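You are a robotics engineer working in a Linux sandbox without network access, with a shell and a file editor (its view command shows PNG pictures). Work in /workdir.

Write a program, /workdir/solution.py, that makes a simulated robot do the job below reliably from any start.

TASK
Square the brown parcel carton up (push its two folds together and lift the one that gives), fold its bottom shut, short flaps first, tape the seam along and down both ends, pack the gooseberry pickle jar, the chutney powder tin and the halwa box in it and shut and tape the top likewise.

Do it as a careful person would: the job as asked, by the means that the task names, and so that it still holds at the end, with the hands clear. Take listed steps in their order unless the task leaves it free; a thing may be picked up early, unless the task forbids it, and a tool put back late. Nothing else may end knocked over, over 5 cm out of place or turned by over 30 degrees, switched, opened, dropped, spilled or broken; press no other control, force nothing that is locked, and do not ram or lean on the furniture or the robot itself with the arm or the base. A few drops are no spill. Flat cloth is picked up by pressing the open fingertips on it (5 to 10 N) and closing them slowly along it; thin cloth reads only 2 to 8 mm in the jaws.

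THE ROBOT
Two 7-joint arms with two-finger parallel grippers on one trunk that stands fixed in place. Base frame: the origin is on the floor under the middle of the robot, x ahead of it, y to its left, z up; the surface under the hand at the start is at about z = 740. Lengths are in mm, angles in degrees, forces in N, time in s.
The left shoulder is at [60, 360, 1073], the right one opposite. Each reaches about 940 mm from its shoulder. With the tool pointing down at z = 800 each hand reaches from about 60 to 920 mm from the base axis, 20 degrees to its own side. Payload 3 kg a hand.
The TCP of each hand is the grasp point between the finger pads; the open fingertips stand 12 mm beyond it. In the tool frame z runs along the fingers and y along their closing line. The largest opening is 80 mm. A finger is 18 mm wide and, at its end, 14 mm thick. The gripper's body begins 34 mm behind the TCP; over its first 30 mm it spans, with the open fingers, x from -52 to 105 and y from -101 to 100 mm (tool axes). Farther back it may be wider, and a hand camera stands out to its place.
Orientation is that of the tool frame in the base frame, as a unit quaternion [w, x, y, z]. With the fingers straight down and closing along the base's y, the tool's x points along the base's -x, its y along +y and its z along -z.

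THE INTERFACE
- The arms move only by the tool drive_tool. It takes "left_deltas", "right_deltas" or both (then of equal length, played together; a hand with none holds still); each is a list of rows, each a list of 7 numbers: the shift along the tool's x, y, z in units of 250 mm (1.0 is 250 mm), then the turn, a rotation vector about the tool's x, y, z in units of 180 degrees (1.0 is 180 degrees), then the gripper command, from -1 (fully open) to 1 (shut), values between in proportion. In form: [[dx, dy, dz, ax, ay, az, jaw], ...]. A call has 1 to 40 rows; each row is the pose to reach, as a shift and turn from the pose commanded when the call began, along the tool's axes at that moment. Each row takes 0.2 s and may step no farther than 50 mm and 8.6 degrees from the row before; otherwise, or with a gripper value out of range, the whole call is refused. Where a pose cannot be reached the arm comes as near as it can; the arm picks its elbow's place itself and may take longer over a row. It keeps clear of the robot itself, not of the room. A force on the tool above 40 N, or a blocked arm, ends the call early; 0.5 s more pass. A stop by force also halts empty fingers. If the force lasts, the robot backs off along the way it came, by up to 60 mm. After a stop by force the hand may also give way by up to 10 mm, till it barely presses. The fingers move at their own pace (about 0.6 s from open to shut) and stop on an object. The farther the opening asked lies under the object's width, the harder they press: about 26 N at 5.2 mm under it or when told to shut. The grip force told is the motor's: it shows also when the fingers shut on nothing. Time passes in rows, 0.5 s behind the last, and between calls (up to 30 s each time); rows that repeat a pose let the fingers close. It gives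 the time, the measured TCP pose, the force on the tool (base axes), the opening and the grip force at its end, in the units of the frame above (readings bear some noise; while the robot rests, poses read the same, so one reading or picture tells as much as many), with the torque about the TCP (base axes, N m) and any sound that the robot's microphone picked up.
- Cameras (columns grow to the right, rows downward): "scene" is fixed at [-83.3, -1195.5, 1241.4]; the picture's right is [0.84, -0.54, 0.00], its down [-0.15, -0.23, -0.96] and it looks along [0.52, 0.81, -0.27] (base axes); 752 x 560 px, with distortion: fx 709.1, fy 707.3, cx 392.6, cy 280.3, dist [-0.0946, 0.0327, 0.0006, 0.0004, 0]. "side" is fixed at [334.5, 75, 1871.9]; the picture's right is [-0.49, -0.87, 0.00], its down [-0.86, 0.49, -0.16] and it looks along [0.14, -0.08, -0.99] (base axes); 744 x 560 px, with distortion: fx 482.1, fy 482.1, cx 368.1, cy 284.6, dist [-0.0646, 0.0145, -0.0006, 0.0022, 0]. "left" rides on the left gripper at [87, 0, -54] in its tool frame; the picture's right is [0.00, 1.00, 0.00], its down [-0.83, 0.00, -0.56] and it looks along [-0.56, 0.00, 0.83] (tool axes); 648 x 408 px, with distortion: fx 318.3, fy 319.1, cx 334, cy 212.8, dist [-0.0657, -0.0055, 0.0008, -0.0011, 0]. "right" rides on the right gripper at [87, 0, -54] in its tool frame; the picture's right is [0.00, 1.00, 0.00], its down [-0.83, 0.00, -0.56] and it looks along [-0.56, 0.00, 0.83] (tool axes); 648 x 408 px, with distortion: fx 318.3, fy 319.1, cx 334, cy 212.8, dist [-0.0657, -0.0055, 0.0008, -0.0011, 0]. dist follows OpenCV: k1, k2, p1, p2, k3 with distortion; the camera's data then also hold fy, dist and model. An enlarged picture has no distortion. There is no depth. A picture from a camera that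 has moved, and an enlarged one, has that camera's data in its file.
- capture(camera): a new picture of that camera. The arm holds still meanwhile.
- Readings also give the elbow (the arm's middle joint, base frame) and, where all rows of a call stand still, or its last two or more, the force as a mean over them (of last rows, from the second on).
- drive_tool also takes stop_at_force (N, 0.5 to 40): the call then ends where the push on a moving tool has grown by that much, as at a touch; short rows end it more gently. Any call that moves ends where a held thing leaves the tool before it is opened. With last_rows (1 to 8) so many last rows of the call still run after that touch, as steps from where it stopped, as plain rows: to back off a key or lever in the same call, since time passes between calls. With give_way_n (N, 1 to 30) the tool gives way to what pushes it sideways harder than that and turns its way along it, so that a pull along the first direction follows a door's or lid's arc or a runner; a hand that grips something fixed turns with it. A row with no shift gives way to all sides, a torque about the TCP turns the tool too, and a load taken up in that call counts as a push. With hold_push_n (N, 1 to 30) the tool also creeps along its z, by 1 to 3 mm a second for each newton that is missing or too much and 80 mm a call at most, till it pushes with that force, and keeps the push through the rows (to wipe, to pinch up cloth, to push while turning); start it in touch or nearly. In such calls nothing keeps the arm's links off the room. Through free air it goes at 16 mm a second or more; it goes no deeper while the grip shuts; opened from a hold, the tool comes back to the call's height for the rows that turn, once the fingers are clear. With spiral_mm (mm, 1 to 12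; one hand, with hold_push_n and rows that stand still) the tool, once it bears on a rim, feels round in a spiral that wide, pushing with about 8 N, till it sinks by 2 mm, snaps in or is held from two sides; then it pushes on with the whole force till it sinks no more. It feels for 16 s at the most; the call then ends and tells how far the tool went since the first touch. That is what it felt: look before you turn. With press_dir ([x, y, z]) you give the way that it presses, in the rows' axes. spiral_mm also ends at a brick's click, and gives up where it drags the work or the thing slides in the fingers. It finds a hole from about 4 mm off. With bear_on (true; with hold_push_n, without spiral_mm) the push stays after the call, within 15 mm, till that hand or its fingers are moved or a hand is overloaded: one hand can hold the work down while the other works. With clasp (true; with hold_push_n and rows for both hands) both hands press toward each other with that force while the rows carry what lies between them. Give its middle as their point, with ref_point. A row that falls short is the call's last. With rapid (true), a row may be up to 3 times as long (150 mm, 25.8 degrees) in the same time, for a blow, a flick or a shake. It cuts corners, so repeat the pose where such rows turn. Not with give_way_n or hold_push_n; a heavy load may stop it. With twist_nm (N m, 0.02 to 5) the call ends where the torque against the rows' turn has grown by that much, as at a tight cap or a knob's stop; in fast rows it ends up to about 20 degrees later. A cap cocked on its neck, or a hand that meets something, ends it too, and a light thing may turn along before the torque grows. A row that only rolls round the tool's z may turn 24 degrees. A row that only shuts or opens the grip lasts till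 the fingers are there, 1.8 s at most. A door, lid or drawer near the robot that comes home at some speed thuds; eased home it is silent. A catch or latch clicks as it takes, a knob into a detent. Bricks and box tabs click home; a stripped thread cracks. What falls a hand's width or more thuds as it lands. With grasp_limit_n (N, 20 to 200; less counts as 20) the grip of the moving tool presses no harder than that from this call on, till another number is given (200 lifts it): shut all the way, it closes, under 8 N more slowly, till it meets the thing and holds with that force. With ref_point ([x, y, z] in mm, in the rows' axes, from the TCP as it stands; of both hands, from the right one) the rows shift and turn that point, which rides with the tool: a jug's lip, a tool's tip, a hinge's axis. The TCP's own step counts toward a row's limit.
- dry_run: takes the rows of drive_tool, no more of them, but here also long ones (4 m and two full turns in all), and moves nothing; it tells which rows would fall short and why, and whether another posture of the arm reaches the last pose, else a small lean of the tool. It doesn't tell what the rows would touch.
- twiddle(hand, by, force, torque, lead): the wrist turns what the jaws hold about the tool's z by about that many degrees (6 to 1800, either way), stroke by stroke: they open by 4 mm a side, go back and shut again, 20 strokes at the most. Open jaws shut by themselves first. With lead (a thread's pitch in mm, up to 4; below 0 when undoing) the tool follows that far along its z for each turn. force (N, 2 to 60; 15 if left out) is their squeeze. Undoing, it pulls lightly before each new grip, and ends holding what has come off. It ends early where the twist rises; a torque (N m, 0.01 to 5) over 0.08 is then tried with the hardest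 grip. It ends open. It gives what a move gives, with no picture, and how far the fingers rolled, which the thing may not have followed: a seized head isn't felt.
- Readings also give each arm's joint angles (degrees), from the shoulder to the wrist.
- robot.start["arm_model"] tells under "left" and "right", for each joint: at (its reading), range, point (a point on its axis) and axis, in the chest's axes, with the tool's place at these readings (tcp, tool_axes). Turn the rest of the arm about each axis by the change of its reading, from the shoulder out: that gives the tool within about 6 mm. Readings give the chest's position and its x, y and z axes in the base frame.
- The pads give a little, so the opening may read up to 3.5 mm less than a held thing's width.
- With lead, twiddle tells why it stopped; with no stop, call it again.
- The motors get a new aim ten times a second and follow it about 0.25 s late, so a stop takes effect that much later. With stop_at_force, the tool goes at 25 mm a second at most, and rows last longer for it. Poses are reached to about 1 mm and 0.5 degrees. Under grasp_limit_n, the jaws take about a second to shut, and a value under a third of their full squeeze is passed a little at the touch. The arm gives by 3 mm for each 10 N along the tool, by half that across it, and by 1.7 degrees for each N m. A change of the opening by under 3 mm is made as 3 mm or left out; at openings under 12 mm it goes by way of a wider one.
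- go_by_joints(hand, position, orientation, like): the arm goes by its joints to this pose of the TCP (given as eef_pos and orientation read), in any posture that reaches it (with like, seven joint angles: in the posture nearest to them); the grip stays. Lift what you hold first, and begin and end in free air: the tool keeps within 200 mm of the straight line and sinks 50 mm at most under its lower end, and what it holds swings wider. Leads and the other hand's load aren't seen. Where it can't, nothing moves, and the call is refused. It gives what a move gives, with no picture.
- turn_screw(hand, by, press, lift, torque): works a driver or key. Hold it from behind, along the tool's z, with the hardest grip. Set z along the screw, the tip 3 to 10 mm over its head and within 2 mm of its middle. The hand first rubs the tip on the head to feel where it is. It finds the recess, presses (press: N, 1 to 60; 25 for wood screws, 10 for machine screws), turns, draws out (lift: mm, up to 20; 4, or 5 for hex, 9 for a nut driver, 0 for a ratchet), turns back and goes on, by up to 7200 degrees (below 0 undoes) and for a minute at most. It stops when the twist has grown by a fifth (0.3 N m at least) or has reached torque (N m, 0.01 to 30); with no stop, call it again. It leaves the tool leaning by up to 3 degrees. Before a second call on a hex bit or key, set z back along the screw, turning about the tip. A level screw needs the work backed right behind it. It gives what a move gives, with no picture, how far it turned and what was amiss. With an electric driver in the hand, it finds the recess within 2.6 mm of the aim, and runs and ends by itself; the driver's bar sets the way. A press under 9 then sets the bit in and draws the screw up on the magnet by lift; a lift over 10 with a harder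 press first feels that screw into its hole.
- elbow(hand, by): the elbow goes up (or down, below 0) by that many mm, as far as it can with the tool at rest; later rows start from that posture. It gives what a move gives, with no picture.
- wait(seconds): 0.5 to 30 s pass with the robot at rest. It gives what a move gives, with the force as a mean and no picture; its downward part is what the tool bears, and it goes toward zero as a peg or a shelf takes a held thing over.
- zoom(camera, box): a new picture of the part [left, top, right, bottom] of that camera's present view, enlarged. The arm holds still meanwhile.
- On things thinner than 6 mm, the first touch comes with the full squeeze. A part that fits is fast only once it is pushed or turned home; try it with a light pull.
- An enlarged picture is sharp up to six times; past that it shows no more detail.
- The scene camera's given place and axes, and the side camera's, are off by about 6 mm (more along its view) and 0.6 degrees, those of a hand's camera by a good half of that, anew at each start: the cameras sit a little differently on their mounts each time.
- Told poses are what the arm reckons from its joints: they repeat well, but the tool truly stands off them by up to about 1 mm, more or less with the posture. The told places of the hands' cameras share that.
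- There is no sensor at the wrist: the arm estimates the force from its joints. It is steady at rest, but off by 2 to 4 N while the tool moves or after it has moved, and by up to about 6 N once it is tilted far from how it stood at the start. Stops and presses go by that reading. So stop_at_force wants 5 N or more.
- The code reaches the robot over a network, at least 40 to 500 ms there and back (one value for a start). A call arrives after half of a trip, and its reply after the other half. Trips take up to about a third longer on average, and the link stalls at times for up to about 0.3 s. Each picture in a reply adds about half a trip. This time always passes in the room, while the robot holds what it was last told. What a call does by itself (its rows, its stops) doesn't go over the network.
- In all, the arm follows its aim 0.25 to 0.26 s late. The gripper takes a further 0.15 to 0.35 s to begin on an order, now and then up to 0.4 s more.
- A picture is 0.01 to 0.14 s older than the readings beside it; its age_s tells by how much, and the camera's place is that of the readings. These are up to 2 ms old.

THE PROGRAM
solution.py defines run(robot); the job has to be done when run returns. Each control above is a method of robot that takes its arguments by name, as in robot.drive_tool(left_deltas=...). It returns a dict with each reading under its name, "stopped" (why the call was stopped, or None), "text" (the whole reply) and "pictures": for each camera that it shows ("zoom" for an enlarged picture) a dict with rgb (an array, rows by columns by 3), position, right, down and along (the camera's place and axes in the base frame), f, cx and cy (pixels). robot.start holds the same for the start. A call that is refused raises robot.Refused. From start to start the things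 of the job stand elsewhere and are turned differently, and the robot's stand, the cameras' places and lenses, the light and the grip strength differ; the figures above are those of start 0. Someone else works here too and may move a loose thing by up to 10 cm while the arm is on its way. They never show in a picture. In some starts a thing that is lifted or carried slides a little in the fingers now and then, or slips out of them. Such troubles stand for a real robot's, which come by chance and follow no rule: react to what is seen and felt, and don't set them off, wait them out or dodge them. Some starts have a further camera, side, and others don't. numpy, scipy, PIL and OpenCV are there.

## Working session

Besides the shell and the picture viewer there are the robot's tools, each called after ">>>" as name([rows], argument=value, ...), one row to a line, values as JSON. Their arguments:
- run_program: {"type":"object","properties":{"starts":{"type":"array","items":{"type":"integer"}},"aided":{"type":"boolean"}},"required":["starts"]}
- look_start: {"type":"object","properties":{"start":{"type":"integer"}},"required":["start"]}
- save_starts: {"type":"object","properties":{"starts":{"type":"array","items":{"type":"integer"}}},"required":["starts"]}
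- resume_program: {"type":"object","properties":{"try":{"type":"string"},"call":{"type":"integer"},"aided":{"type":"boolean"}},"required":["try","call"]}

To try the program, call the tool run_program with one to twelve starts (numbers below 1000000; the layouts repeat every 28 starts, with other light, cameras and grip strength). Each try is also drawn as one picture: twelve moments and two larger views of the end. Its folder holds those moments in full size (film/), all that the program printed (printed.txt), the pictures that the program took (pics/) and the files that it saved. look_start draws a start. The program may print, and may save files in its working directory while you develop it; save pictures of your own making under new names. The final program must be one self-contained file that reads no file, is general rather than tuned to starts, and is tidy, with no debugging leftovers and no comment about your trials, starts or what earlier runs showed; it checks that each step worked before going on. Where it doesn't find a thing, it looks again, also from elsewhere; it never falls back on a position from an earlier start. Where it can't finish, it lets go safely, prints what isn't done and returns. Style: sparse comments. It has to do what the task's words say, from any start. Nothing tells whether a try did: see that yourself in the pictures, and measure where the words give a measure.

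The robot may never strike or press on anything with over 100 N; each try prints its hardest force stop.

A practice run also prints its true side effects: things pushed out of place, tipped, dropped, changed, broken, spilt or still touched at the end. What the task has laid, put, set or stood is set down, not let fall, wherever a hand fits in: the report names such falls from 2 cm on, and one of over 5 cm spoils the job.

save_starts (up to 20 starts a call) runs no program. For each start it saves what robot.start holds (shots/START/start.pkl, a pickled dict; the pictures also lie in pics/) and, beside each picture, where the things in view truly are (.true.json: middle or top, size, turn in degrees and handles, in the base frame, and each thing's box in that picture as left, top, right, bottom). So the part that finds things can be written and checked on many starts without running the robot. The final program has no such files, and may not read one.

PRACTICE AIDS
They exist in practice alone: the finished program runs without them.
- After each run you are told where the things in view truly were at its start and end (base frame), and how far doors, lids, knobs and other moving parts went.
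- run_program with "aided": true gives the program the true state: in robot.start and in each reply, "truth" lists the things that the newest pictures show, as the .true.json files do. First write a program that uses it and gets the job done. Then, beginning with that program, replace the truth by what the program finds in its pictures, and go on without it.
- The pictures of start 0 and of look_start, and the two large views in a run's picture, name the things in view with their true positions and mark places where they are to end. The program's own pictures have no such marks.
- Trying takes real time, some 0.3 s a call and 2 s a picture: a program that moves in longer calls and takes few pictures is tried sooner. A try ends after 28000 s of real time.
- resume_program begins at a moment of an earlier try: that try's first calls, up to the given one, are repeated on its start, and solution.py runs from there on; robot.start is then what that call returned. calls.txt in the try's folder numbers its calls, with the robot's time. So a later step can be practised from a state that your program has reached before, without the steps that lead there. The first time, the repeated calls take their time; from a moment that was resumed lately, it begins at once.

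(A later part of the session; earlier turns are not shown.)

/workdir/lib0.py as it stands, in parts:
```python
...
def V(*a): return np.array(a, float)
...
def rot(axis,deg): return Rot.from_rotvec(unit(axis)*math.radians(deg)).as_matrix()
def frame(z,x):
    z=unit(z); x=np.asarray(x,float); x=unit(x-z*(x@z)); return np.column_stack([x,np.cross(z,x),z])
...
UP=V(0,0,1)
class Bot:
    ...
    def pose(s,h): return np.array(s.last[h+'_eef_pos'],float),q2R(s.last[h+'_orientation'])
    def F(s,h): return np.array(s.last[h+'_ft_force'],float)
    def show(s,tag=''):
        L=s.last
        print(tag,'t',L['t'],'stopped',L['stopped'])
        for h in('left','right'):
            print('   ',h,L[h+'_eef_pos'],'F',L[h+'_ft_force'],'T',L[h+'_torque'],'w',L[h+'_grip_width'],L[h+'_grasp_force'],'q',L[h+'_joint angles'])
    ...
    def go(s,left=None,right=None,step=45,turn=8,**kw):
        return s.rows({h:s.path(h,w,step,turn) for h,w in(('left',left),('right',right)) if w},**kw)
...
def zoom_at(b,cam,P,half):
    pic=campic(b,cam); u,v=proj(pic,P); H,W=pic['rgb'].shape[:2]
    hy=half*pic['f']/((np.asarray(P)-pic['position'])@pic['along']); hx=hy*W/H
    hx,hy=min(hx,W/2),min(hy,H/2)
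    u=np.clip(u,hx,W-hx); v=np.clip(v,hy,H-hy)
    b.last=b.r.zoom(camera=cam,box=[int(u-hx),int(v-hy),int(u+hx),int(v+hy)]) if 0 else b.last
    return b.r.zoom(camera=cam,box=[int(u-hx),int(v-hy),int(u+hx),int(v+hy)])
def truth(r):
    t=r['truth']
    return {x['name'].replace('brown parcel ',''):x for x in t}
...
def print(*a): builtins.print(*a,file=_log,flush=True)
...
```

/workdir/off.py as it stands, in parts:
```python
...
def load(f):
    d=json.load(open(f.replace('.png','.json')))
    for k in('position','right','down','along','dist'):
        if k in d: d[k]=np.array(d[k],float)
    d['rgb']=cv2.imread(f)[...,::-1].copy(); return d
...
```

```bash
cd /workdir; ls; cat lib0.py; cat sq.py; cat exp1.py; cat last.sh
```

```text
exp1.py
kin.py
last.sh
lay.py
lib0.py
mont.py
off.py
pics
runs
shots
solution.py
sq.py
start0
view
import numpy as np, cv2, math
from scipy.spatial.transform import Rotation as Rot, Slerp
np.set_printoptions(precision=1, suppress=True, linewidth=200)
def V(*a): return np.array(a, float)
def unit(v):
    v=np.asarray(v,float); return v/np.linalg.norm(v)
def q2R(q): return Rot.from_quat([q[1],q[2],q[3],q[0]]).as_matrix()
def R2q(R):
    q=Rot.from_matrix(R).as_quat(); return [float(q[3]),float(q[0]),float(q[1]),float(q[2])]
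def rot(axis,deg): return Rot.from_rotvec(unit(axis)*math.radians(deg)).as_matrix()
def frame(z,x):
    z=unit(z); x=np.asarray(x,float); x=unit(x-z*(x@z)); return np.column_stack([x,np.cross(z,x),z])
DOWN=frame([0,0,-1],[-1,0,0])
UP=V(0,0,1)
class Bot:
    def __init__(s,robot):
        s.r=robot; s.last=robot.start; s.jaw={}; s.cmd={}
        for h in('left','right'):
            s.cmd[h]=s.pose(h)
            w=s.last[h+'_grip_width']
            s.jaw[h]=1.0 if s.last[h+'_grasp_force']>3 else 1-w/40
    def pose(s,h): return np.array(s.last[h+'_eef_pos'],float),q2R(s.last[h+'_orientation'])
    def F(s,h): return np.array(s.last[h+'_ft_force'],float)
    def show(s,tag=''):
        L=s.last
        print(tag,'t',L['t'],'stopped',L['stopped'])
        for h in('left','right'):
            print('   ',h,L[h+'_eef_pos'],'F',L[h+'_ft_force'],'T',L[h+'_torque'],'w',L[h+'_grip_width'],L[h+'_grasp_force'],'q',L[h+'_joint angles'])
    def rows(s,paths,**kw):
        n=max(len(p) for p in paths.values())
        for i in range(0,n,40):
            args={}
            for h,p in paths.items():
                p=list(p)+[p[-1]]*(n-len(p)); p0,R0=s.cmd[h]
                args[h+'_deltas']=[[*map(float,R0.T@(a-p0)/250),*map(float,Rot.from_matrix(R0.T@R).as_rotvec()/math.pi),float(np.clip(j,-1,1))] for a,R,j in p[i:i+40]]
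            s.last=s.r.drive_tool(**args,**kw)
            for h,p in paths.items():
                e=p[min(i+39,len(p)-1)]; s.jaw[h]=e[2]
                s.cmd[h]=s.pose(h) if s.last['stopped'] else (e[0],e[1])
            if s.last['stopped']: break
        return s.last
    def seg(s,a,b,step=45,turn=8,n=None):
        ang=math.degrees(Rot.from_matrix(a[1].T@b[1]).magnitude())
        n=n or max(1,math.ceil(np.linalg.norm(b[0]-a[0])/step),math.ceil(ang/turn))
        rv=Rot.from_matrix(a[1].T@b[1]).as_rotvec()
        return [(a[0]+(b[0]-a[0])*t,a[1]@Rot.from_rotvec(rv*t).as_matrix(),b[2]) for t in np.arange(1,n+1)/n]
    def path(s,h,way,step=45,turn=8):
        a=(*s.cmd[h],s.jaw[h]); out=[]
        for w in way:
            b=(np.asarray(w[0],float) if w[0] is not None else a[0], w[1] if len(w)>1 and w[1] is not None else a[1], 1-w[2]/40 if len(w)>2 and w[2] is not None else a[2])
            out+=s.seg(a,b,step,turn); a=b
        return out
    def go(s,left=None,right=None,step=45,turn=8,**kw):
        return s.rows({h:s.path(h,w,step,turn) for h,w in(('left',left),('right',right)) if w},**kw)
def look_pose(cam,target,xhint):
    al=unit(np.asarray(target,float)-cam); r=np.cross(np.asarray(xhint,float),al); r=unit(r); d=np.cross(al,r)
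    C=np.column_stack([r,d,al]); T=np.column_stack([V(0,1,0),unit([-.83,0,-.56]),unit([-.56,0,.83])])
    R=C@T.T
    return np.asarray(cam,float)-R@V(87,0,-54),R
def proj(pic,P):
    P=np.asarray(P,float)-pic['position']; z=P@pic['along']; x=P@pic['right']/z; y=P@pic['down']/z
    d=pic.get('dist')
    if d is not None:
        r2=x*x+y*y; k=1+d[0]*r2+d[1]*r2*r2
        x,y=x*k+2*d[2]*x*y+d[3]*(r2+2*x*x),y*k+d[2]*(r2+2*y*y)+2*d[3]*x*y
    return np.stack([pic['cx']+pic['f']*x,pic['cy']+pic.get('fy',pic['f'])*y],-1)
def campic(b,cam):
    pic=dict(b.r.start['pictures'][cam])
    if cam in('left','right'):
        p,R=b.pose(cam); pic.update(position=p+R@V(87,0,-54),right=R@V(0,1,0),down=R@unit([-.83,0,-.56]),along=R@unit([-.56,0,.83]))
    return pic
def zoom_at(b,cam,P,half):
    pic=campic(b,cam); u,v=proj(pic,P); H,W=pic['rgb'].shape[:2]
    hy=half*pic['f']/((np.asarray(P)-pic['position'])@pic['along']); hx=hy*W/H
    hx,hy=min(hx,W/2),min(hy,H/2)
    u=np.clip(u,hx,W-hx); v=np.clip(v,hy,H-hy)
    b.last=b.r.zoom(camera=cam,box=[int(u-hx),int(v-hy),int(u+hx),int(v+hy)]) if 0 else b.last
    return b.r.zoom(camera=cam,box=[int(u-hx),int(v-hy),int(u+hx),int(v+hy)])
def truth(r):
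    t=r['truth']
    return {x['name'].replace('brown parcel ',''):x for x in t}
def ctruth(b,cams=('side',),tag=''):
    T={}
    for c in cams:
        r=b.r.capture(camera=c); T.update(truth(r))
    s=tag+' '
    if 'carton' in T: x=T['carton']; s+=f"front {x['centre']} yaw {x['yaw']} tilt {x['tilt']} "
    if 'carton inside' in T: x=T['carton inside']; s+=f"in {x['top']} {x['yaw']} "
    s+=' '.join(f"{''.join(w[:2] for w in n.split()[1:3])}={x['now']:.1f}" for n,x in sorted(T.items()) if 'now' in x)
    print(s); return T
def brief(b,tag=''):
    L=b.last
    print(tag,'t',L['t'],(L['stopped'] or '')[:70],'|',' | '.join(f"{h[0]} {np.array(L[h+'_eef_pos'])} F{np.array(L[h+'_ft_force'])} w{L[h+'_grip_width']}" for h in('left','right')))
import builtins,os
_log=open('log.txt','w')
def print(*a): builtins.print(*a,file=_log,flush=True)
def wall(b,tag=''):
    T=truth(b.r.capture(camera='side')); w=[x['now'] if 'back' not in n else 180-x['now'] for n,x in T.items() if 'wall' in n]
    x=T.get('carton',{})
    print(tag,'FL',b.F('left'),'FR',b.F('right'),'L',b.pose('left')[0],'R',b.pose('right')[0],'th',w[:1],x.get('centre'),x.get('tilt'),(b.last['stopped'] or '')[:50])
    return w[0] if w else 0
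def sind(a): return math.sin(math.radians(a))
def cosd(a): return math.cos(math.radians(a))
def open_up(b,c,ex,shift=60,top=88):
    def L(s,z,tl):
        R=frame(ex*sind(tl)-UP*cosd(tl),ex); return c+ex*s+UP*(z+18*sind(tl))-R@V(9,0,12),R
    def Rr(s,z,tr=0):
        R=frame(-ex*sind(tr)-UP*cosd(tr),-ex); return c+ex*s+UP*z-R@V(9,0,12),R
    b.go(left=[(*L(-110,120,8),50),L(-110,15,8)],right=[(*Rr(250,120),50),Rr(250,15)])
    b.go(left=[L(-110,0,8),L(-101,0,8)],right=[Rr(250,9.),Rr(241,9.)],step=5)
    b.go(left=[L(-94,0,8)],right=[Rr(234,10.5)],step=2); wall(b)
    def at(th,sh):
        k=float(np.interp(th,[2,8,20,90],[6,6,4,4])); tl=float(np.clip(th-30,8,50))
        g=math.degrees(18*(sind(tl)-sind(8))/200)
        return L(-100+k+sh,np.interp(th,[12,30],[0,1.5]),tl),Rr(100+140*cosd(th-g)-k+sh,5.+140*sind(th-g)-2*(1-cosd(th)),0)
    last=2
    for th in(15,40,60,75,top,70,55,42):
        ths=np.linspace(last,th,int(abs(th-last)/2.5)+2)[1:]
        sh=(lambda t:float(np.interp(t,[30,70],[0,shift]))) if th>last else (lambda t:shift); last=th
        b.rows({'left':[(*at(t,sh(t))[0],-.25) for t in ths],'right':[(*at(t,sh(t))[1],-.25) for t in ths]}); wall(b,th)
        if b.last['stopped']: break
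    b.go(right=[(b.cmd['right'][0]+ex*25,)],left=[(b.cmd['left'][0]-ex*20,)],step=8)
    b.go(right=[(b.cmd['right'][0]+UP*150,)],left=[(b.cmd['left'][0]+UP*250,)])
    return wall(b)
def run(robot):
    b=Bot(robot); T=truth(robot.start)
    yaw=T['carton inside']['yaw']; ex=rot(UP,yaw)@V(1,0,0); ez=np.cross(UP,ex)
    c=V(*T['carton inside']['top'])+45*ez; c[2]=740
    th=open_up(b,c,ex)
    T=ctruth(b); c=V(*T['carton inside']['top'])+45*ez; c[2]=740
    h=5.3+140*sind(th); s=140*cosd(th)/2+10
    piv=c+ez*121
    G=c+ex*s-ez*108+UP*h
    def pose(a,p):
        return piv+rot(-ex,a)@(G-piv),frame(ez*cosd(p)-UP*sind(p),-ex)
    p,R=pose(0,35)
    b.go(right=[(V(500,-400,1050),DOWN)])
    b.go(left=[(p-R[:,2]*50+UP*150,R,50),(p-R[:,2]*40,),(p,)]); b.show()
    b.go(left=[(*pose(10,35),30),(*pose(20,35),10),(*pose(30,35),0),pose(35,35)],step=15); b.go(left=[(None,None,0)]*3); brief(b); ctruth(b)
    zoom_at(b,'scene',c+UP*120+ex*50,220)
    b.go(left=[pose(a,a) for a in range(40,91,5)]); b.show(); ctruth(b)
    b.go(left=[(None,None,50)]*5+[(b.cmd['left'][0]+UP*100,)]); T=ctruth(b,('side','scene'))
    for n,x in T.items():
        if 'carton' in n: print(n,{k:v for k,v in x.items() if k not in('name','box','moves','shut_open')})
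    zoom_at(b,'scene',c+UP*120+ex*50+ez*150,220)
#!/bin/bash
d=$(ls -d /workdir/runs/* | sort | tail -1); echo $d
cat $d/log.txt 2>/dev/null | cut -c1-${1:-230}
```

```bash
cd /workdir; cat kin.py off.py lay.py mont.py; ls runs/009_start21 runs/009_start21/pics; cat shots/21/pics/000_side.true.json | head -c 3000
```

```text
class Arm:
    def __init__(s,start,h):
        m=start['arm_model'][h]; C=np.array(start['chest axes'],float).T; o=np.array(start['chest position'],float)
        s.q0=np.array(m['at'],float); s.lo,s.hi=np.array(m['range'],float).T
        s.pt=np.array(m['point'],float)@C.T+o; s.ax=np.array([unit(C@a) for a in np.array(m['axis'],float)])
        s.tcp=C@np.array(m['tcp'],float)+o; s.R=Rot.from_matrix(C@np.array(m['tool_axes'],float).T).as_matrix()
        s.K=np.array([[[0,-a[2],a[1]],[a[2],0,-a[0]],[-a[1],a[0],0]] for a in s.ax]); s.K2=s.K@s.K
    def fk(s,q):
        a=np.radians(q-s.q0); E=np.eye(3)+np.sin(a)[:,None,None]*s.K+(1-np.cos(a))[:,None,None]*s.K2
        R=np.eye(3); t=np.zeros(3); P=np.empty((7,3)); A=np.empty((7,3))
        for i in range(7):
            P[i]=R@s.pt[i]+t; A[i]=R@s.ax[i]; R=R@E[i]; t=P[i]-R@s.pt[i]
        return R@s.tcp+t,R@s.R,P,A
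    def step(s,q,p,R,null=None):
        p0,R0,P,A=s.fk(q)
        J=np.vstack([np.cross(A,p0-P).T/300,A.T]); e=np.r_[(p-p0)/300,cv2.Rodrigues(R@R0.T)[0][:,0]]
        Ji=J.T@np.linalg.inv(J@J.T+1e-4*np.eye(6)); d=Ji@e
        if null is not None: n=np.radians(null); d+=n-Ji@(J@n)
        d*=min(1,.35/max(1e-9,abs(d).max()))
        return q+np.degrees(d),np.linalg.norm(e)
    def ik(s,q,p,R,n=40,centre=0):
        q=np.array(q,float)
        for _ in range(n):
            u=(2*q-s.lo-s.hi)/(s.hi-s.lo)
            q,e=s.step(q,p,R,-centre*np.sign(u)*abs(u)**5 if centre else None); q=np.clip(q,s.lo,s.hi)
            if e<1e-3 and not centre: break
        return q,e
    def margin(s,q): return float(np.minimum(q-s.lo,s.hi-q).min())
import json,cv2,numpy as np
exec(open('/workdir/lib0.py').read())
def load(f):
    d=json.load(open(f.replace('.png','.json')))
    for k in('position','right','down','along','dist'):
        if k in d: d[k]=np.array(d[k],float)
    d['rgb']=cv2.imread(f)[...,::-1].copy(); return d
def ray(pic,u,v):
    x=(u-pic['cx'])/pic['f']; y=(v-pic['cy'])/pic.get('fy',pic['f'])
    if pic.get('dist') is not None:
        x,y=cv2.undistortPoints(np.array([[[x,y]]],float),np.eye(3),pic['dist'])[0,0]
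    return unit(pic['along']+x*pic['right']+y*pic['down'])
def onz(pic,u,v,z):
    d=ray(pic,u,v); return pic['position']+d*(z-pic['position'][2])/d[2]
def tri(obs):
    A=np.zeros((3,3)); b=np.zeros(3)
    for pic,u,v in obs:
        d=ray(pic,u,v); M=np.eye(3)-np.outer(d,d); A+=M; b+=M@pic['position']
    return np.linalg.solve(A,b)
exec(open('/workdir/off.py').read())
import pickle,glob
def alltruth(s):
    T={}
    for f in glob.glob(f'/workdir/shots/{s}/pics/*.true.json'):
        d=json.load(open(f)); L=[v for v in d.values() if isinstance(v,list)][0]
        T.update({x['name'].replace('brown parcel ',''):x for x in L})
    return T
def ortho(pic,z,x0=150,x1=1150,y0=-850,y1=600,res=3):
    X,Y=np.meshgrid(np.arange(x1,x0,-res),np.arange(y1,y0,-res),indexing='ij')
    uv=proj(pic,np.stack([X,Y,np.full(X.shape,z)],-1)).astype(np.float32)
    return cv2.remap(pic['rgb'],uv[...,0],uv[...,1],cv2.INTER_LINEAR)
if __name__=='__main__':
    ims=[]
    for s in range(28):
        st=pickle.load(open(f'shots/{s}/start.pkl','rb')); T=alltruth(s)
        pic=min((st['pictures'][c] for c in('scene','side')),key=lambda p:p['along'][2])
        im=ortho(pic,742,res=3.7)[...,::-1].copy()
        def px(p): return (int((600-p[1])/3.7),int((1150-p[0])/3.7))
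        def box(c,yaw,a0,a1,b0,b1,col):
            R=rot(UP,yaw); cv2.polylines(im,[np.array([px(V(*c)+R@V(a,b,0)) for a,b in[(a0,b0),(a1,b0),(a1,b1),(a0,b1)]])],True,col,1)
        yaw=T['carton inside']['yaw']; c=V(*T['carton inside']['top'])+rot(UP,yaw)@V(0,45,0)
        box(c,yaw,-100,240,-120,120,(0,0,255))
        for n in('blue tape gun','food board','carton leaflet'):
            if n in T: x=T[n]; box(x['centre'],x['yaw'],-x['size'][0]/2,x['size'][0]/2,-x['size'][1]/2,x['size'][1]/2,(0,255,0))
        cv2.circle(im,px((500,0)),3,(255,255,255),-1)
        cv2.putText(im,str(s),(5,20),0,.7,(255,255,255),2); ims.append(im)
    while len(ims)%5: ims.append(ims[0]*0)
    cv2.imwrite('view/a.png',np.vstack([np.hstack(ims[i:i+5]) for i in range(0,len(ims),5)]))
import sys,cv2,numpy as np
# usage: mont.py out cols width files...
out,cols,w=sys.argv[1],int(sys.argv[2]),int(sys.argv[3])
ims=[]
for f in sys.argv[4:]:
    i=cv2.imread(f); i=cv2.resize(i,(w,int(i.shape[0]*w/i.shape[1])),interpolation=cv2.INTER_AREA)
    t='/'.join(f.split('/')[-1:]); cv2.putText(i,t,(3,14),0,.45,(0,0,0),3); cv2.putText(i,t,(3,14),0,.45,(255,255,255),1)
    ims.append(i)
rows=[]
for k in range(0,len(ims),cols):
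    r=ims[k:k+cols]; H=max(i.shape[0] for i in r)
    r=[np.pad(i,((0,H-i.shape[0]),(0,0),(0,0))) for i in r]
    while len(r)<cols: r.append(np.zeros_like(r[0]))
    rows.append(np.hstack(r))
cv2.imwrite('view/'+out+'.png',np.vstack(rows))
runs/009_start21:
calls.txt
film
film.png
log.txt
pics
printed.txt
solution.py

runs/009_start21/pics:
000_left.json
000_left.png
000_right.json
000_right.png
000_scene.json
000_scene.png
000_side.json
000_side.png
005_side.json
005_side.png
007_side.json
007_side.png
010_side.json
010_side.png
012_side.json
012_side.png
014_side.json
014_side.png
017_side.json
017_side.png
019_side.json
019_side.png
021_side.json
021_side.png
024_side.json
024_side.png
027_side.json
027_side.png
028_side.json
028_side.png
035_side.json
035_side.png
036_zoom.json
036_zoom.png
038_side.json
038_side.png
040_side.json
040_side.png
041_scene.json
041_scene.png
042_zoom.json
042_zoom.png
{"time_s": 0.0, "things": [{"name": "brown parcel carton", "centre": [490.0, -10.0, 742.0], "size": [200.0, 101.0, 4.0], "yaw": -90.0, "tilt": 0, "foot_top_z": [740.0, 743.0]}, {"name": "gooseberry pickle jar", "centre": [606.0, 249.0, 782.0], "size": [54.0, 54.0, 68.0], "yaw": 59.0, "tilt": 0, "foot_top_z": [748.0, 816.0], "box": [523, 349, 556, 382]}, {"name": "brown parcel carton inside", "top": [445.0, -10.0, 813.0], "size": [188.0, 128.0], "yaw": -90.0}, {"name": "chutney powder tin", "centre": [529.0, 295.0, 783.0], "size": [55.0, 55.0, 70.0], "yaw": 59.0, "tilt": 0, "foot_top_z": [748.0, 818.0], "box": [541, 310, 576, 345]}, {"name": "halwa box", "centre": [452.0, 341.0, 778.0], "size": [80.0, 40.0, 60.0], "yaw": 59.0, "tilt": 0, "foot_top_z": [748.0, 808.0], "box": [551, 271, 601, 313]}, {"name": "brown parcel carton back wall", "centre": [490.0, -150.0, 751.0], "moves":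 "turns", "axis": [-1.0, 0.0, 0.0], "pivot": [490.0, -250.0, 749.0], "now": 178.0, "shut_open": [90.0, 0.0], "box": [291, 294, 390, 343]}, {"name": "brown parcel carton left wall", "centre": [490.0, 20.0, 748.0], "moves": "turns", "axis": [-1.0, 0.0, 0.0], "pivot": [490.0, -50.0, 749.0], "now": 2.0, "shut_open": [90.0, 0.0], "box": [387, 295, 457, 340]}, {"name": "brown parcel carton back bottom flap", "centre": [404.0, -150.0, 751.0], "handles": [[376.0, -182.0, 751.0]], "moves": "turns", "axis": [0.0, -1.0, 0.0], "pivot": [439.0, -150.0, 751.0], "now": 0.0, "shut_open": [90.0, 0.0], "box": [294, 265, 386, 296]}, {"name": "brown parcel carton right wall", "centre": [490.0, -180.0, 744.0], "moves": "turns", "axis": [-1.0, 0.0, 0.0], "pivot": [490.0, -110.0, 743.0], "now": 2.0, "shut_open": [90.0, 0.0]}, {"name": "brown parcel carton front bottom flap", "centre": [404.0, -10.0, 742.0], "handles": [[376.0, 22.0, 742.0]], "moves": "turns", "axis": [0.0, 1.0, 0.0], "pivot": [439.0, -10.0, 742.0], "now": 0.0, "shut_open": [90.0, 0.0], "box": [386, 264, 450, 295]}, {"name": "brown parcel carton back top flap", "centre": [576.0, -150.0, 751.0], "handles": [[604.0, -150.0, 751.0]], "moves": "turns", "axis": [0.0, 1.0, 0.0], "pivot": [541.0, -150.0, 751.0], "now": 0.0, "shut_open": [90.0, 0.0], "box": [293, 340, 388, 376]}, {"name": "brown parcel carton left bottom flap", "centre": [408.0, 20.0, 748.0], "handles": [[380.0, -2.0, 749.0]], "moves": "turns", "axis": [0.0, -1.0, 0.03], "pivot": [443.0, 20.0, 748.0], "now": 0.0, "shut_open": [90.0, 0.0], "box": [388, 265, 452, 296]}, {"name": "brown parcel carton front top flap", "centre": [576.0, -10.0, 742.0], "handles": [[604.0, -10.0, 742.0]], "moves": "turns", "axis": [0.0, -1.0, 0.0], "pivot": [541.0, -10.0, 742.0], "now": 0.0,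 "shut_open": [90.0, 0.0], "box": [361, 342, 457, 376]}, {"name": "brown parcel carton right bottom flap", "centre": [408.0, -180.0, 744.0], "handles": [[380.0, -158.0, 743.0]], "moves": "turns", "axis": [0.0, 1.0, -0.03], "pivot": [443.0, -180.0, 744.0], "now": -0.0, "shut_open": [90.0, 0.0]}, {"name": "bro
```

```bash
cd /workdir; cat runs/009_start21/log.txt | cut -c1-260; cat runs/009_start21/calls.txt | cut -c1-150; python3 -c "
import json
d=json.load(open('shots/21/pics/000_side.true.json'))
for t in d['things'][12:]: print(t)
"
```

```text
 FL [-0.4 15.4  2.7] FR [  0.3 -13.   -0.6] L [490.7 100.1 753.2] R [ 490.5 -258.7  762.1] th [2.4] [490.0, -10.0, 742.0] 0 
15 FL [ 0.4 11.9  1.2] FR [  1.2 -11.1  -1. ] L [490.4 100.4 753.2] R [ 490.4 -253.6  792.9] th [15.2] [490.0, -10.0, 742.0] 0 
40 FL [ 0.7 11.1 -1.8] FR [ 0.  -7.7  1.8] L [489.9  85.8 754. ] R [ 490.8 -240.8  847.1] th [41.1] [490.0, -26.0, 742.0] 0 
60 FL [ 0.1  7.  -0.9] FR [ 0.3 -4.6  3. ] L [490.  57. 756.] R [ 490.9 -235.2  876.9] th [62.5] [490.0, -57.0, 746.0] 2 
75 FL [ 1.8  4.  -0.4] FR [-1.2 -3.2  2.6] L [490.4  41.3 756.1] R [ 491.2 -219.1  890.3] th [78.1] [490.0, -73.0, 748.0] 3 
88 FL [ 0.3  9.6 -0.3] FR [-0.6 -9.3  3.3] L [491.6  43.6 756.3] R [ 490.5 -190.4  895.4] th [90.7] [491.0, -74.0, 749.0] 4 
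70 FL [ 1.4  2.6 -0.6] FR [-0.5 -0.4  4.8] L [490.   41.3 756.5] R [ 490.8 -229.   887.4] th [73.5] [490.0, -74.0, 747.0] 3 
55 FL [ 0.4  6.5 -0.3] FR [-0.3 -4.6  7.7] L [490.4  40.6 756.2] R [ 490.7 -259.6  872. ] th [58.4] [490.0, -73.0, 745.0] 2 
42 FL [ 0.9  8.1 -0.7] FR [-0.1 -7.4  8.7] L [490.2  39.7 754.9] R [ 491.  -281.9  852.4] th [44.9] [490.0, -72.0, 743.0] 1 
 FL [-1.4  0.4 -0.1] FR [ 0.   1.4 -2.8] L [ 490.2   56.8 1005.1] R [ 490.1 -304.5  999.1] th [36.5] [490.0, -72.0, 742.0] 0 
 front [490.0, -72.0, 742.0] yaw -90.0 tilt 0 in [445.0, -72.0, 813.0] -90.0 babo=0.0 bato=0.0 bawa=143.5 frto=0.0 lebo=0.0 leto=0.0 lewa=36.5 ribo=-0.0 rito=-0.0 riwa=36.5
 t 34.3 stopped None
    left [446.0, -2.0, 1005.0] F [-0.1, -0.2, 0.6] T [-0.15, -0.12, 0.06] w 50.2 0.0 q [-41.4, -42.3, 79.8, 140.7, 90.1, 49.8, 119.0]
    right [500.4, -400.5, 1050.1] F [0.9, 2.4, -1.1] T [-0.24, 0.03, 0.06] w 50.2 0.1 q [22.1, -18.6, -26.2, 139.9, -9.5, 57.3, 2.2]
 t 37.3  | l [ 444.8   -3.5 1005.1] F[-0.9  0.1  1.5] w0.0 | r [ 500.5 -400.4 1050.2] F[ 0.9  2.8 -1.2] w50.2
 front [490.0, -72.0, 742.0] yaw -90.0 tilt 0 in [445.0, -72.0, 813.0] -90.0 babo=0.0 bato=0.0 bawa=143.5 frbo=0.1 frto=0.0 lebo=0.0 leto=0.0 lewa=36.5 ribo=-0.0 riwa=36.5
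 t 39.1 stopped None
    left [443.8, -4.7, 1004.3] F [0.8, 0.6, 1.4] T [-0.05, 0.15, -0.09] w 0.0 15.8 q [-41.6, -44.4, 80.0, 140.7, 91.4, 51.5, 118.7]
    right [500.5, -400.4, 1050.2] F [0.2, 2.6, -1.3] T [-0.09, 0.0, 0.0] w 50.2 0.1 q [22.1, -18.6, -26.2, 139.9, -9.5, 57.3, 2.2]
 front [490.0, -72.0, 742.0] yaw -90.0 tilt 0 in [445.0, -72.0, 813.0] -90.0 babo=0.0 bato=0.0 bawa=143.5 frbo=0.1 frto=0.0 lebo=0.0 leto=0.0 lewa=36.5 ribo=-0.0 riwa=36.5
 front [490.0, -72.0, 742.0] yaw -90.0 tilt 0 in [445.0, -72.0, 813.0] -90.0 babo=0.0 bato=0.0 bawa=143.5 frbo=0.1 frto=0.0 lebo=0.0 leto=0.0 lewa=36.5 ribo=-0.0 riwa=36.5
carton {'centre': [490.0, -72.0, 742.0], 'size': [200.0, 101.0, 4.0], 'yaw': -90.0, 'tilt': 0, 'foot_top_z': [740.0, 743.0]}
carton inside {'top': [445.0, -72.0, 813.0], 'size': [188.0, 128.0], 'yaw': -90.0}
carton left bottom flap {'centre': [407.0, -27.0, 787.0], 'handles': [[380.0, -45.0, 800.0]], 'axis': [0.0, -0.8, 0.6], 'pivot': [443.0, -27.0, 787.0], 'now': 0.0}
carton left wall {'centre': [490.0, -27.0, 787.0], 'axis': [-1.0, 0.0, 0.0], 'pivot': [490.0, -84.0, 827.0], 'now': 36.5}
carton left top flap {'centre': [572.0, -27.0, 787.0], 'handles': [[599.0, -26.0, 787.0]], 'axis': [0.0, 0.8, -0.6], 'pivot': [536.0, -27.0, 787.0], 'now': 0.0}
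carton back bottom flap {'centre': [404.0, -184.0, 829.0], 'handles': [[376.0, -217.0, 829.0]], 'axis': [0.0, -1.0, 0.0], 'pivot': [439.0, -184.0, 829.0], 'now': 0.0}
carton back wall {'centre': [490.0, -184.0, 829.0], 'axis': [-1.0, 0.0, 0.0], 'pivot': [490.0, -284.0, 827.0], 'now': 143.5}
carton front bottom flap {'centre': [403.0, -72.0, 742.0], 'handles': [[376.0, -40.0, 742.0]], 'axis': [0.0, 1.0, 0.0], 'pivot': [439.0, -72.0, 742.0], 'now': 0.1}
carton back top flap {'centre': [576.0, -184.0, 829.0], 'handles': [[604.0, -184.0, 829.0]], 'axis': [0.0, 1.0, 0.0], 'pivot': [541.0, -184.0, 829.0], 'now': 0.0}
carton front top flap {'centre': [576.0, -71.0, 742.0], 'handles': [[603.0, -71.0, 742.0]], 'axis': [0.0, -1.0, 0.0], 'pivot': [540.0, -72.0, 742.0], 'now': 0.0}
carton right wall {'centre': [490.0, -229.0, 784.0], 'axis': [-1.0, 0.0, 0.0], 'pivot': [490.0, -172.0, 743.0], 'now': 36.5}
carton right bottom flap {'centre': [408.0, -229.0, 784.0], 'handles': [[380.0, -211.0, 770.0]], 'axis': [0.0, 0.8, -0.6], 'pivot': [443.0, -229.0, 784.0], 'now': -0.0}
1 3.6 s drive_tool
2 5.2 s drive_tool
3 6.6 s drive_tool
4 6.7 s capture
5 8.5 s drive_tool
6 8.6 s capture
7 11.4 s drive_tool
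8 11.5 s capture
9 14.0 s drive_tool
10 14.1 s capture
11 16.1 s drive_tool
12 16.2 s capture
13 18.0 s drive_tool
14 18.1 s capture
15 20.4 s drive_tool
16 20.5 s capture
17 22.5 s drive_tool
18 22.6 s capture
19 24.4 s drive_tool
20 24.5 s capture
21 26.0 s drive_tool
22 28.5 s drive_tool
23 28.6 s capture
24 28.8 s capture
25 31.8 s drive_tool
26 34.3 s drive_tool
27 35.6 s drive_tool
28 37.3 s drive_tool
29 37.4 s capture
30 37.6 s zoom
31 39.1 s drive_tool
32 39.2 s capture
33 41.5 s drive_tool
34 41.6 s capture
35 41.7 s capture
36 41.9 s zoom
{'name': 'brown parcel carton front top flap', 'centre': [576.0, -10.0, 742.0], 'handles': [[604.0, -10.0, 742.0]], 'moves': 'turns', 'axis': [0.0, -1.0, 0.0], 'pivot': [541.0, -10.0, 742.0], 'now': 0.0, 'shut_open': [90.0, 0.0], 'box': [361, 342, 457, 376]}
{'name': 'brown parcel carton right bottom flap', 'centre': [408.0, -180.0, 744.0], 'handles': [[380.0, -158.0, 743.0]], 'moves': 'turns', 'axis': [0.0, 1.0, -0.03], 'pivot': [443.0, -180.0, 744.0], 'now': -0.0, 'shut_open': [90.0, 0.0]}
{'name': 'brown parcel carton left top flap', 'centre': [572.0, 20.0, 748.0], 'handles': [[600.0, 20.0, 748.0]], 'moves': 'turns', 'axis': [0.0, 1.0, -0.03], 'pivot': [537.0, 20.0, 748.0], 'now': 0.0, 'shut_open': [90.0, 0.0], 'box': [390, 338, 457, 373]}
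{'name': 'food board', 'centre': [529.0, 295.0, 744.0], 'size': [110.0, 270.0, 8.0], 'yaw': 59.0, 'tilt': 0, 'foot_top_z': [740.0, 748.0], 'box': [501, 269, 603, 402]}
```

View /workdir/runs/009_start21/film.png

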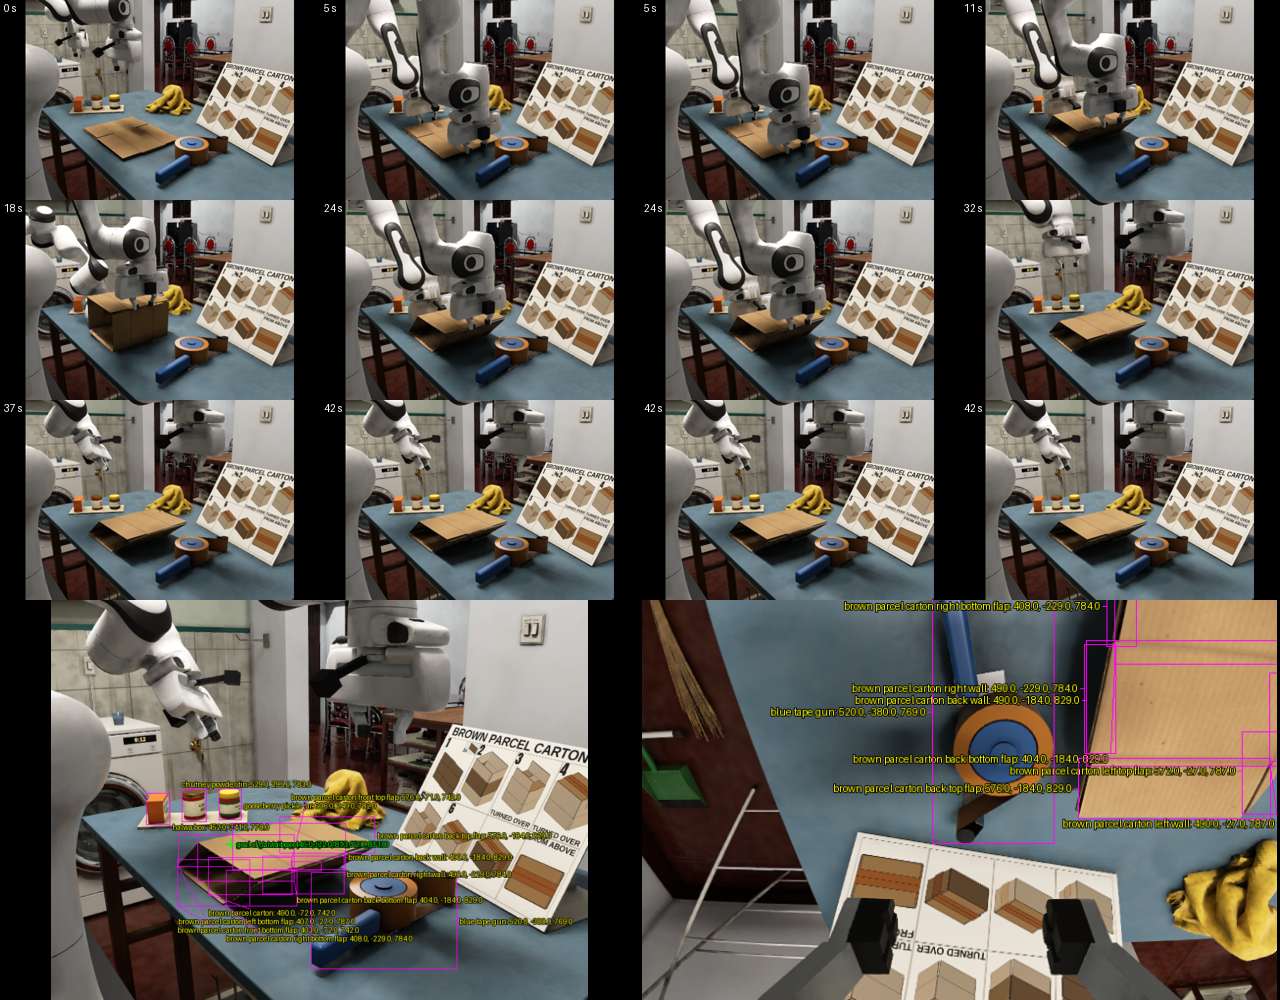

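```bash
cd /workdir; python3 - <<'E'
import re
s=open('lib0.py').read()
s=s.replace("""s.cmd[h]=s.pose(h) if s.last['stopped'] else (e[0],e[1])
            if s.last['stopped']: break""","""m=s.pose(h)
                off=np.linalg.norm(m[0]-e[0])>8+.4*np.linalg.norm(s.F(h)) or math.degrees(Rot.from_matrix(m[1].T@e[1]).magnitude())>7
                if off and not s.last['stopped']: s.last['stopped']='short '+h; print('SHORT',s.last['text'][:400])
                s.cmd[h]=m if s.last['stopped'] else (e[0],e[1])
            if s.last['stopped']: break""")
s+='''
def gunT(b,cam='side',tag=''):
    T=truth(b.r.capture(camera=cam))
    for n,x in T.items():
        if 'tape' in n: print(tag,n,{k:v for k,v in x.items() if k not in('name','box')})
    return T
'''
open('lib0.py','w').write(s)
E
cat > exp2.py <<'E'
def run(robot):
    b=Bot(robot); T=truth(robot.start); g=T['blue tape gun']; print(g)
    G=rot(UP,g['yaw']); o=V(*g['centre'])
    p=o+G@V(-47,-17.5,0); R=frame(-UP,-G[:,0])
    b.go(right=[(p+UP*100,R,60),(p,)]); b.show()
    b.go(right=[(None,None,0)]*3); b.show(); print(b.last['text'])
    b.go(right=[(p+UP*60,)],step=10); b.last=robot.wait(seconds=1); b.show(); gunT(b,'scene')
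    zoom_at(b,'scene',o+UP*50,130)
    b.go(right=[(p+UP*250,)],step=20); b.last=robot.wait(seconds=1); b.show(); gunT(b,'scene')
    zoom_at(b,'scene',o+UP*230,160)
E
cat lib0.py exp2.py > solution.py
```

```text
(no output)
```

>>> run_program(starts=[21], aided=true)

```text
start 21: the program crashed; ended at 0 s after 0 calls; force stops 0; side effects: none; picture: runs/010_start21/film.png
truly, at the start (base frame, mm): brown parcel carton middle [490.0, -10.0, 742.0], turned -90.0 degrees; gooseberry pickle jar middle [606.0, 249.0, 782.0], turned 59.0 degrees; brown parcel carton inside top [445.0, -10.0, 813.0], turned -90.0 degrees; chutney powder tin middle [529.0, 295.0, 783.0], turned 59.0 degrees; halwa box middle [452.0, 341.0, 778.0], turned 59.0 degrees; brown parcel carton back wall middle [490.0, -150.0, 751.0], turned to 178.0 degrees (shut 90.0, open 0.0); brown parcel carton left wall middle [490.0, 20.0, 748.0], turned to 2.0 degrees (shut 90.0, open 0.0); brown parcel carton back bottom flap middle [404.0, -150.0, 751.0], turned to 0.0 degrees (shut 90.0, open 0.0); brown parcel carton right wall middle [490.0, -180.0, 744.0], turned to 2.0 degrees (shut 90.0, open 0.0); brown parcel carton front bottom flap middle [404.0, -10.0, 742.0], turned to 0.0 degrees (shut 90.0, open 0.0); brown parcel carton back top flap middle [576.0, -150.0, 751.0], turned to 0.0 degrees (shut 90.0, open 0.0); brown parcel carton left bottom flap middle [408.0, 20.0, 748.0], turned to 0.0 degrees (shut 90.0, open 0.0); brown parcel carton front top flap middle [576.0, -10.0, 742.0], turned to 0.0 degrees (shut 90.0, open 0.0); brown parcel carton right bottom flap middle [408.0, -180.0, 744.0], turned to -0.0 degrees (shut 90.0, open 0.0); brown parcel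 carton left top flap middle [572.0, 20.0, 748.0], turned to 0.0 degrees (shut 90.0, open 0.0); food board middle [529.0, 295.0, 744.0], turned 59.0 degrees
truly, at the end (base frame, mm): brown parcel carton middle [490.0, -10.0, 742.0], turned -90.0 degrees; gooseberry pickle jar middle [606.0, 249.0, 782.0], turned 59.0 degrees; brown parcel carton inside top [445.0, -10.0, 813.0], turned -90.0 degrees; chutney powder tin middle [529.0, 295.0, 783.0], turned 59.0 degrees; halwa box middle [452.0, 341.0, 778.0], turned 59.0 degrees; brown parcel carton back wall middle [490.0, -150.0, 751.0], turned to 178.0 degrees (shut 90.0, open 0.0); brown parcel carton left wall middle [490.0, 20.0, 748.0], turned to 2.0 degrees (shut 90.0, open 0.0); brown parcel carton back bottom flap middle [404.0, -150.0, 751.0], turned to 0.0 degrees (shut 90.0, open 0.0); brown parcel carton right wall middle [490.0, -180.0, 744.0], turned to 2.0 degrees (shut 90.0, open 0.0); brown parcel carton front bottom flap middle [404.0, -10.0, 742.0], turned to 0.0 degrees (shut 90.0, open 0.0); brown parcel carton back top flap middle [576.0, -150.0, 751.0], turned to 0.0 degrees (shut 90.0, open 0.0); brown parcel carton left bottom flap middle [408.0, 20.0, 748.0], turned to 0.0 degrees (shut 90.0, open 0.0); brown parcel carton front top flap middle [576.0, -10.0, 742.0], turned to 0.0 degrees (shut 90.0, open 0.0); brown parcel carton right bottom flap middle [408.0, -180.0, 744.0], turned to -0.0 degrees (shut 90.0, open 0.0); brown parcel carton left top flap middle [572.0, 20.0, 748.0], turned to 0.0 degrees (shut 90.0, open 0.0); food board middle [529.0, 295.0, 744.0], turned 59.0 degrees
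truly, parts that move: brown parcel carton back wall turns from 90 (shut) to 0 (open) degrees: 178 at the start, 178 to 178 on the way, 178 at the end; brown parcel carton left wall turns from 90 (shut) to 0 (open) degrees: 2 at the start, 2 to 2 on the way, 2 at the end; brown parcel carton back bottom flap turns from 90 (shut) to 0 (open) degrees: 0 at the start, 0 to 0 on the way, 0 at the end; brown parcel carton right wall turns from 90 (shut) to 0 (open) degrees: 2 at the start, 2 to 2 on the way, 2 at the end; brown parcel carton front bottom flap turns from 90 (shut) to 0 (open) degrees: 0 at the start, 0 to 0 on the way, 0 at the end; brown parcel carton back top flap turns from 90 (shut) to 0 (open) degrees: 0 at the start, 0 to 0 on the way, 0 at the end; brown parcel carton left bottom flap turns from 90 (shut) to 0 (open) degrees: 0 at the start, 0 to 0 on the way, 0 at the end; brown parcel carton front top flap turns from 90 (shut) to 0 (open) degrees: 0 at the start, 0 to 0 on the way, 0 at the end
Traceback (most recent call last):
  File "solution.py", line 114, in run
    b=Bot(robot); T=truth(robot.start); g=T['blue tape gun']; print(g)
                                          ~^^^^^^^^^^^^^^^^^
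KeyError: 'blue tape gun'
```

```bash
cd /workdir; ./last.sh 400; d=$(ls -d runs/* | tail -1); python3 mont.py a 2 640 $d/pics/*zoom.png
```

```text
/workdir/runs/010_start21[ WARN:0@0.009] global loadsave.cpp:275 findDecoder imread_('runs/010_start21/pics/*zoom.png'): can't open/read file: check file path/integrity
Traceback (most recent call last):
  File "/workdir/mont.py", line 6, in <module>
    i=cv2.imread(f); i=cv2.resize(i,(w,int(i.shape[0]*w/i.shape[1])),interpolation=cv2.INTER_AREA)
                                           ^^^^^^^
AttributeError: 'NoneType' object has no attribute 'shape'
```

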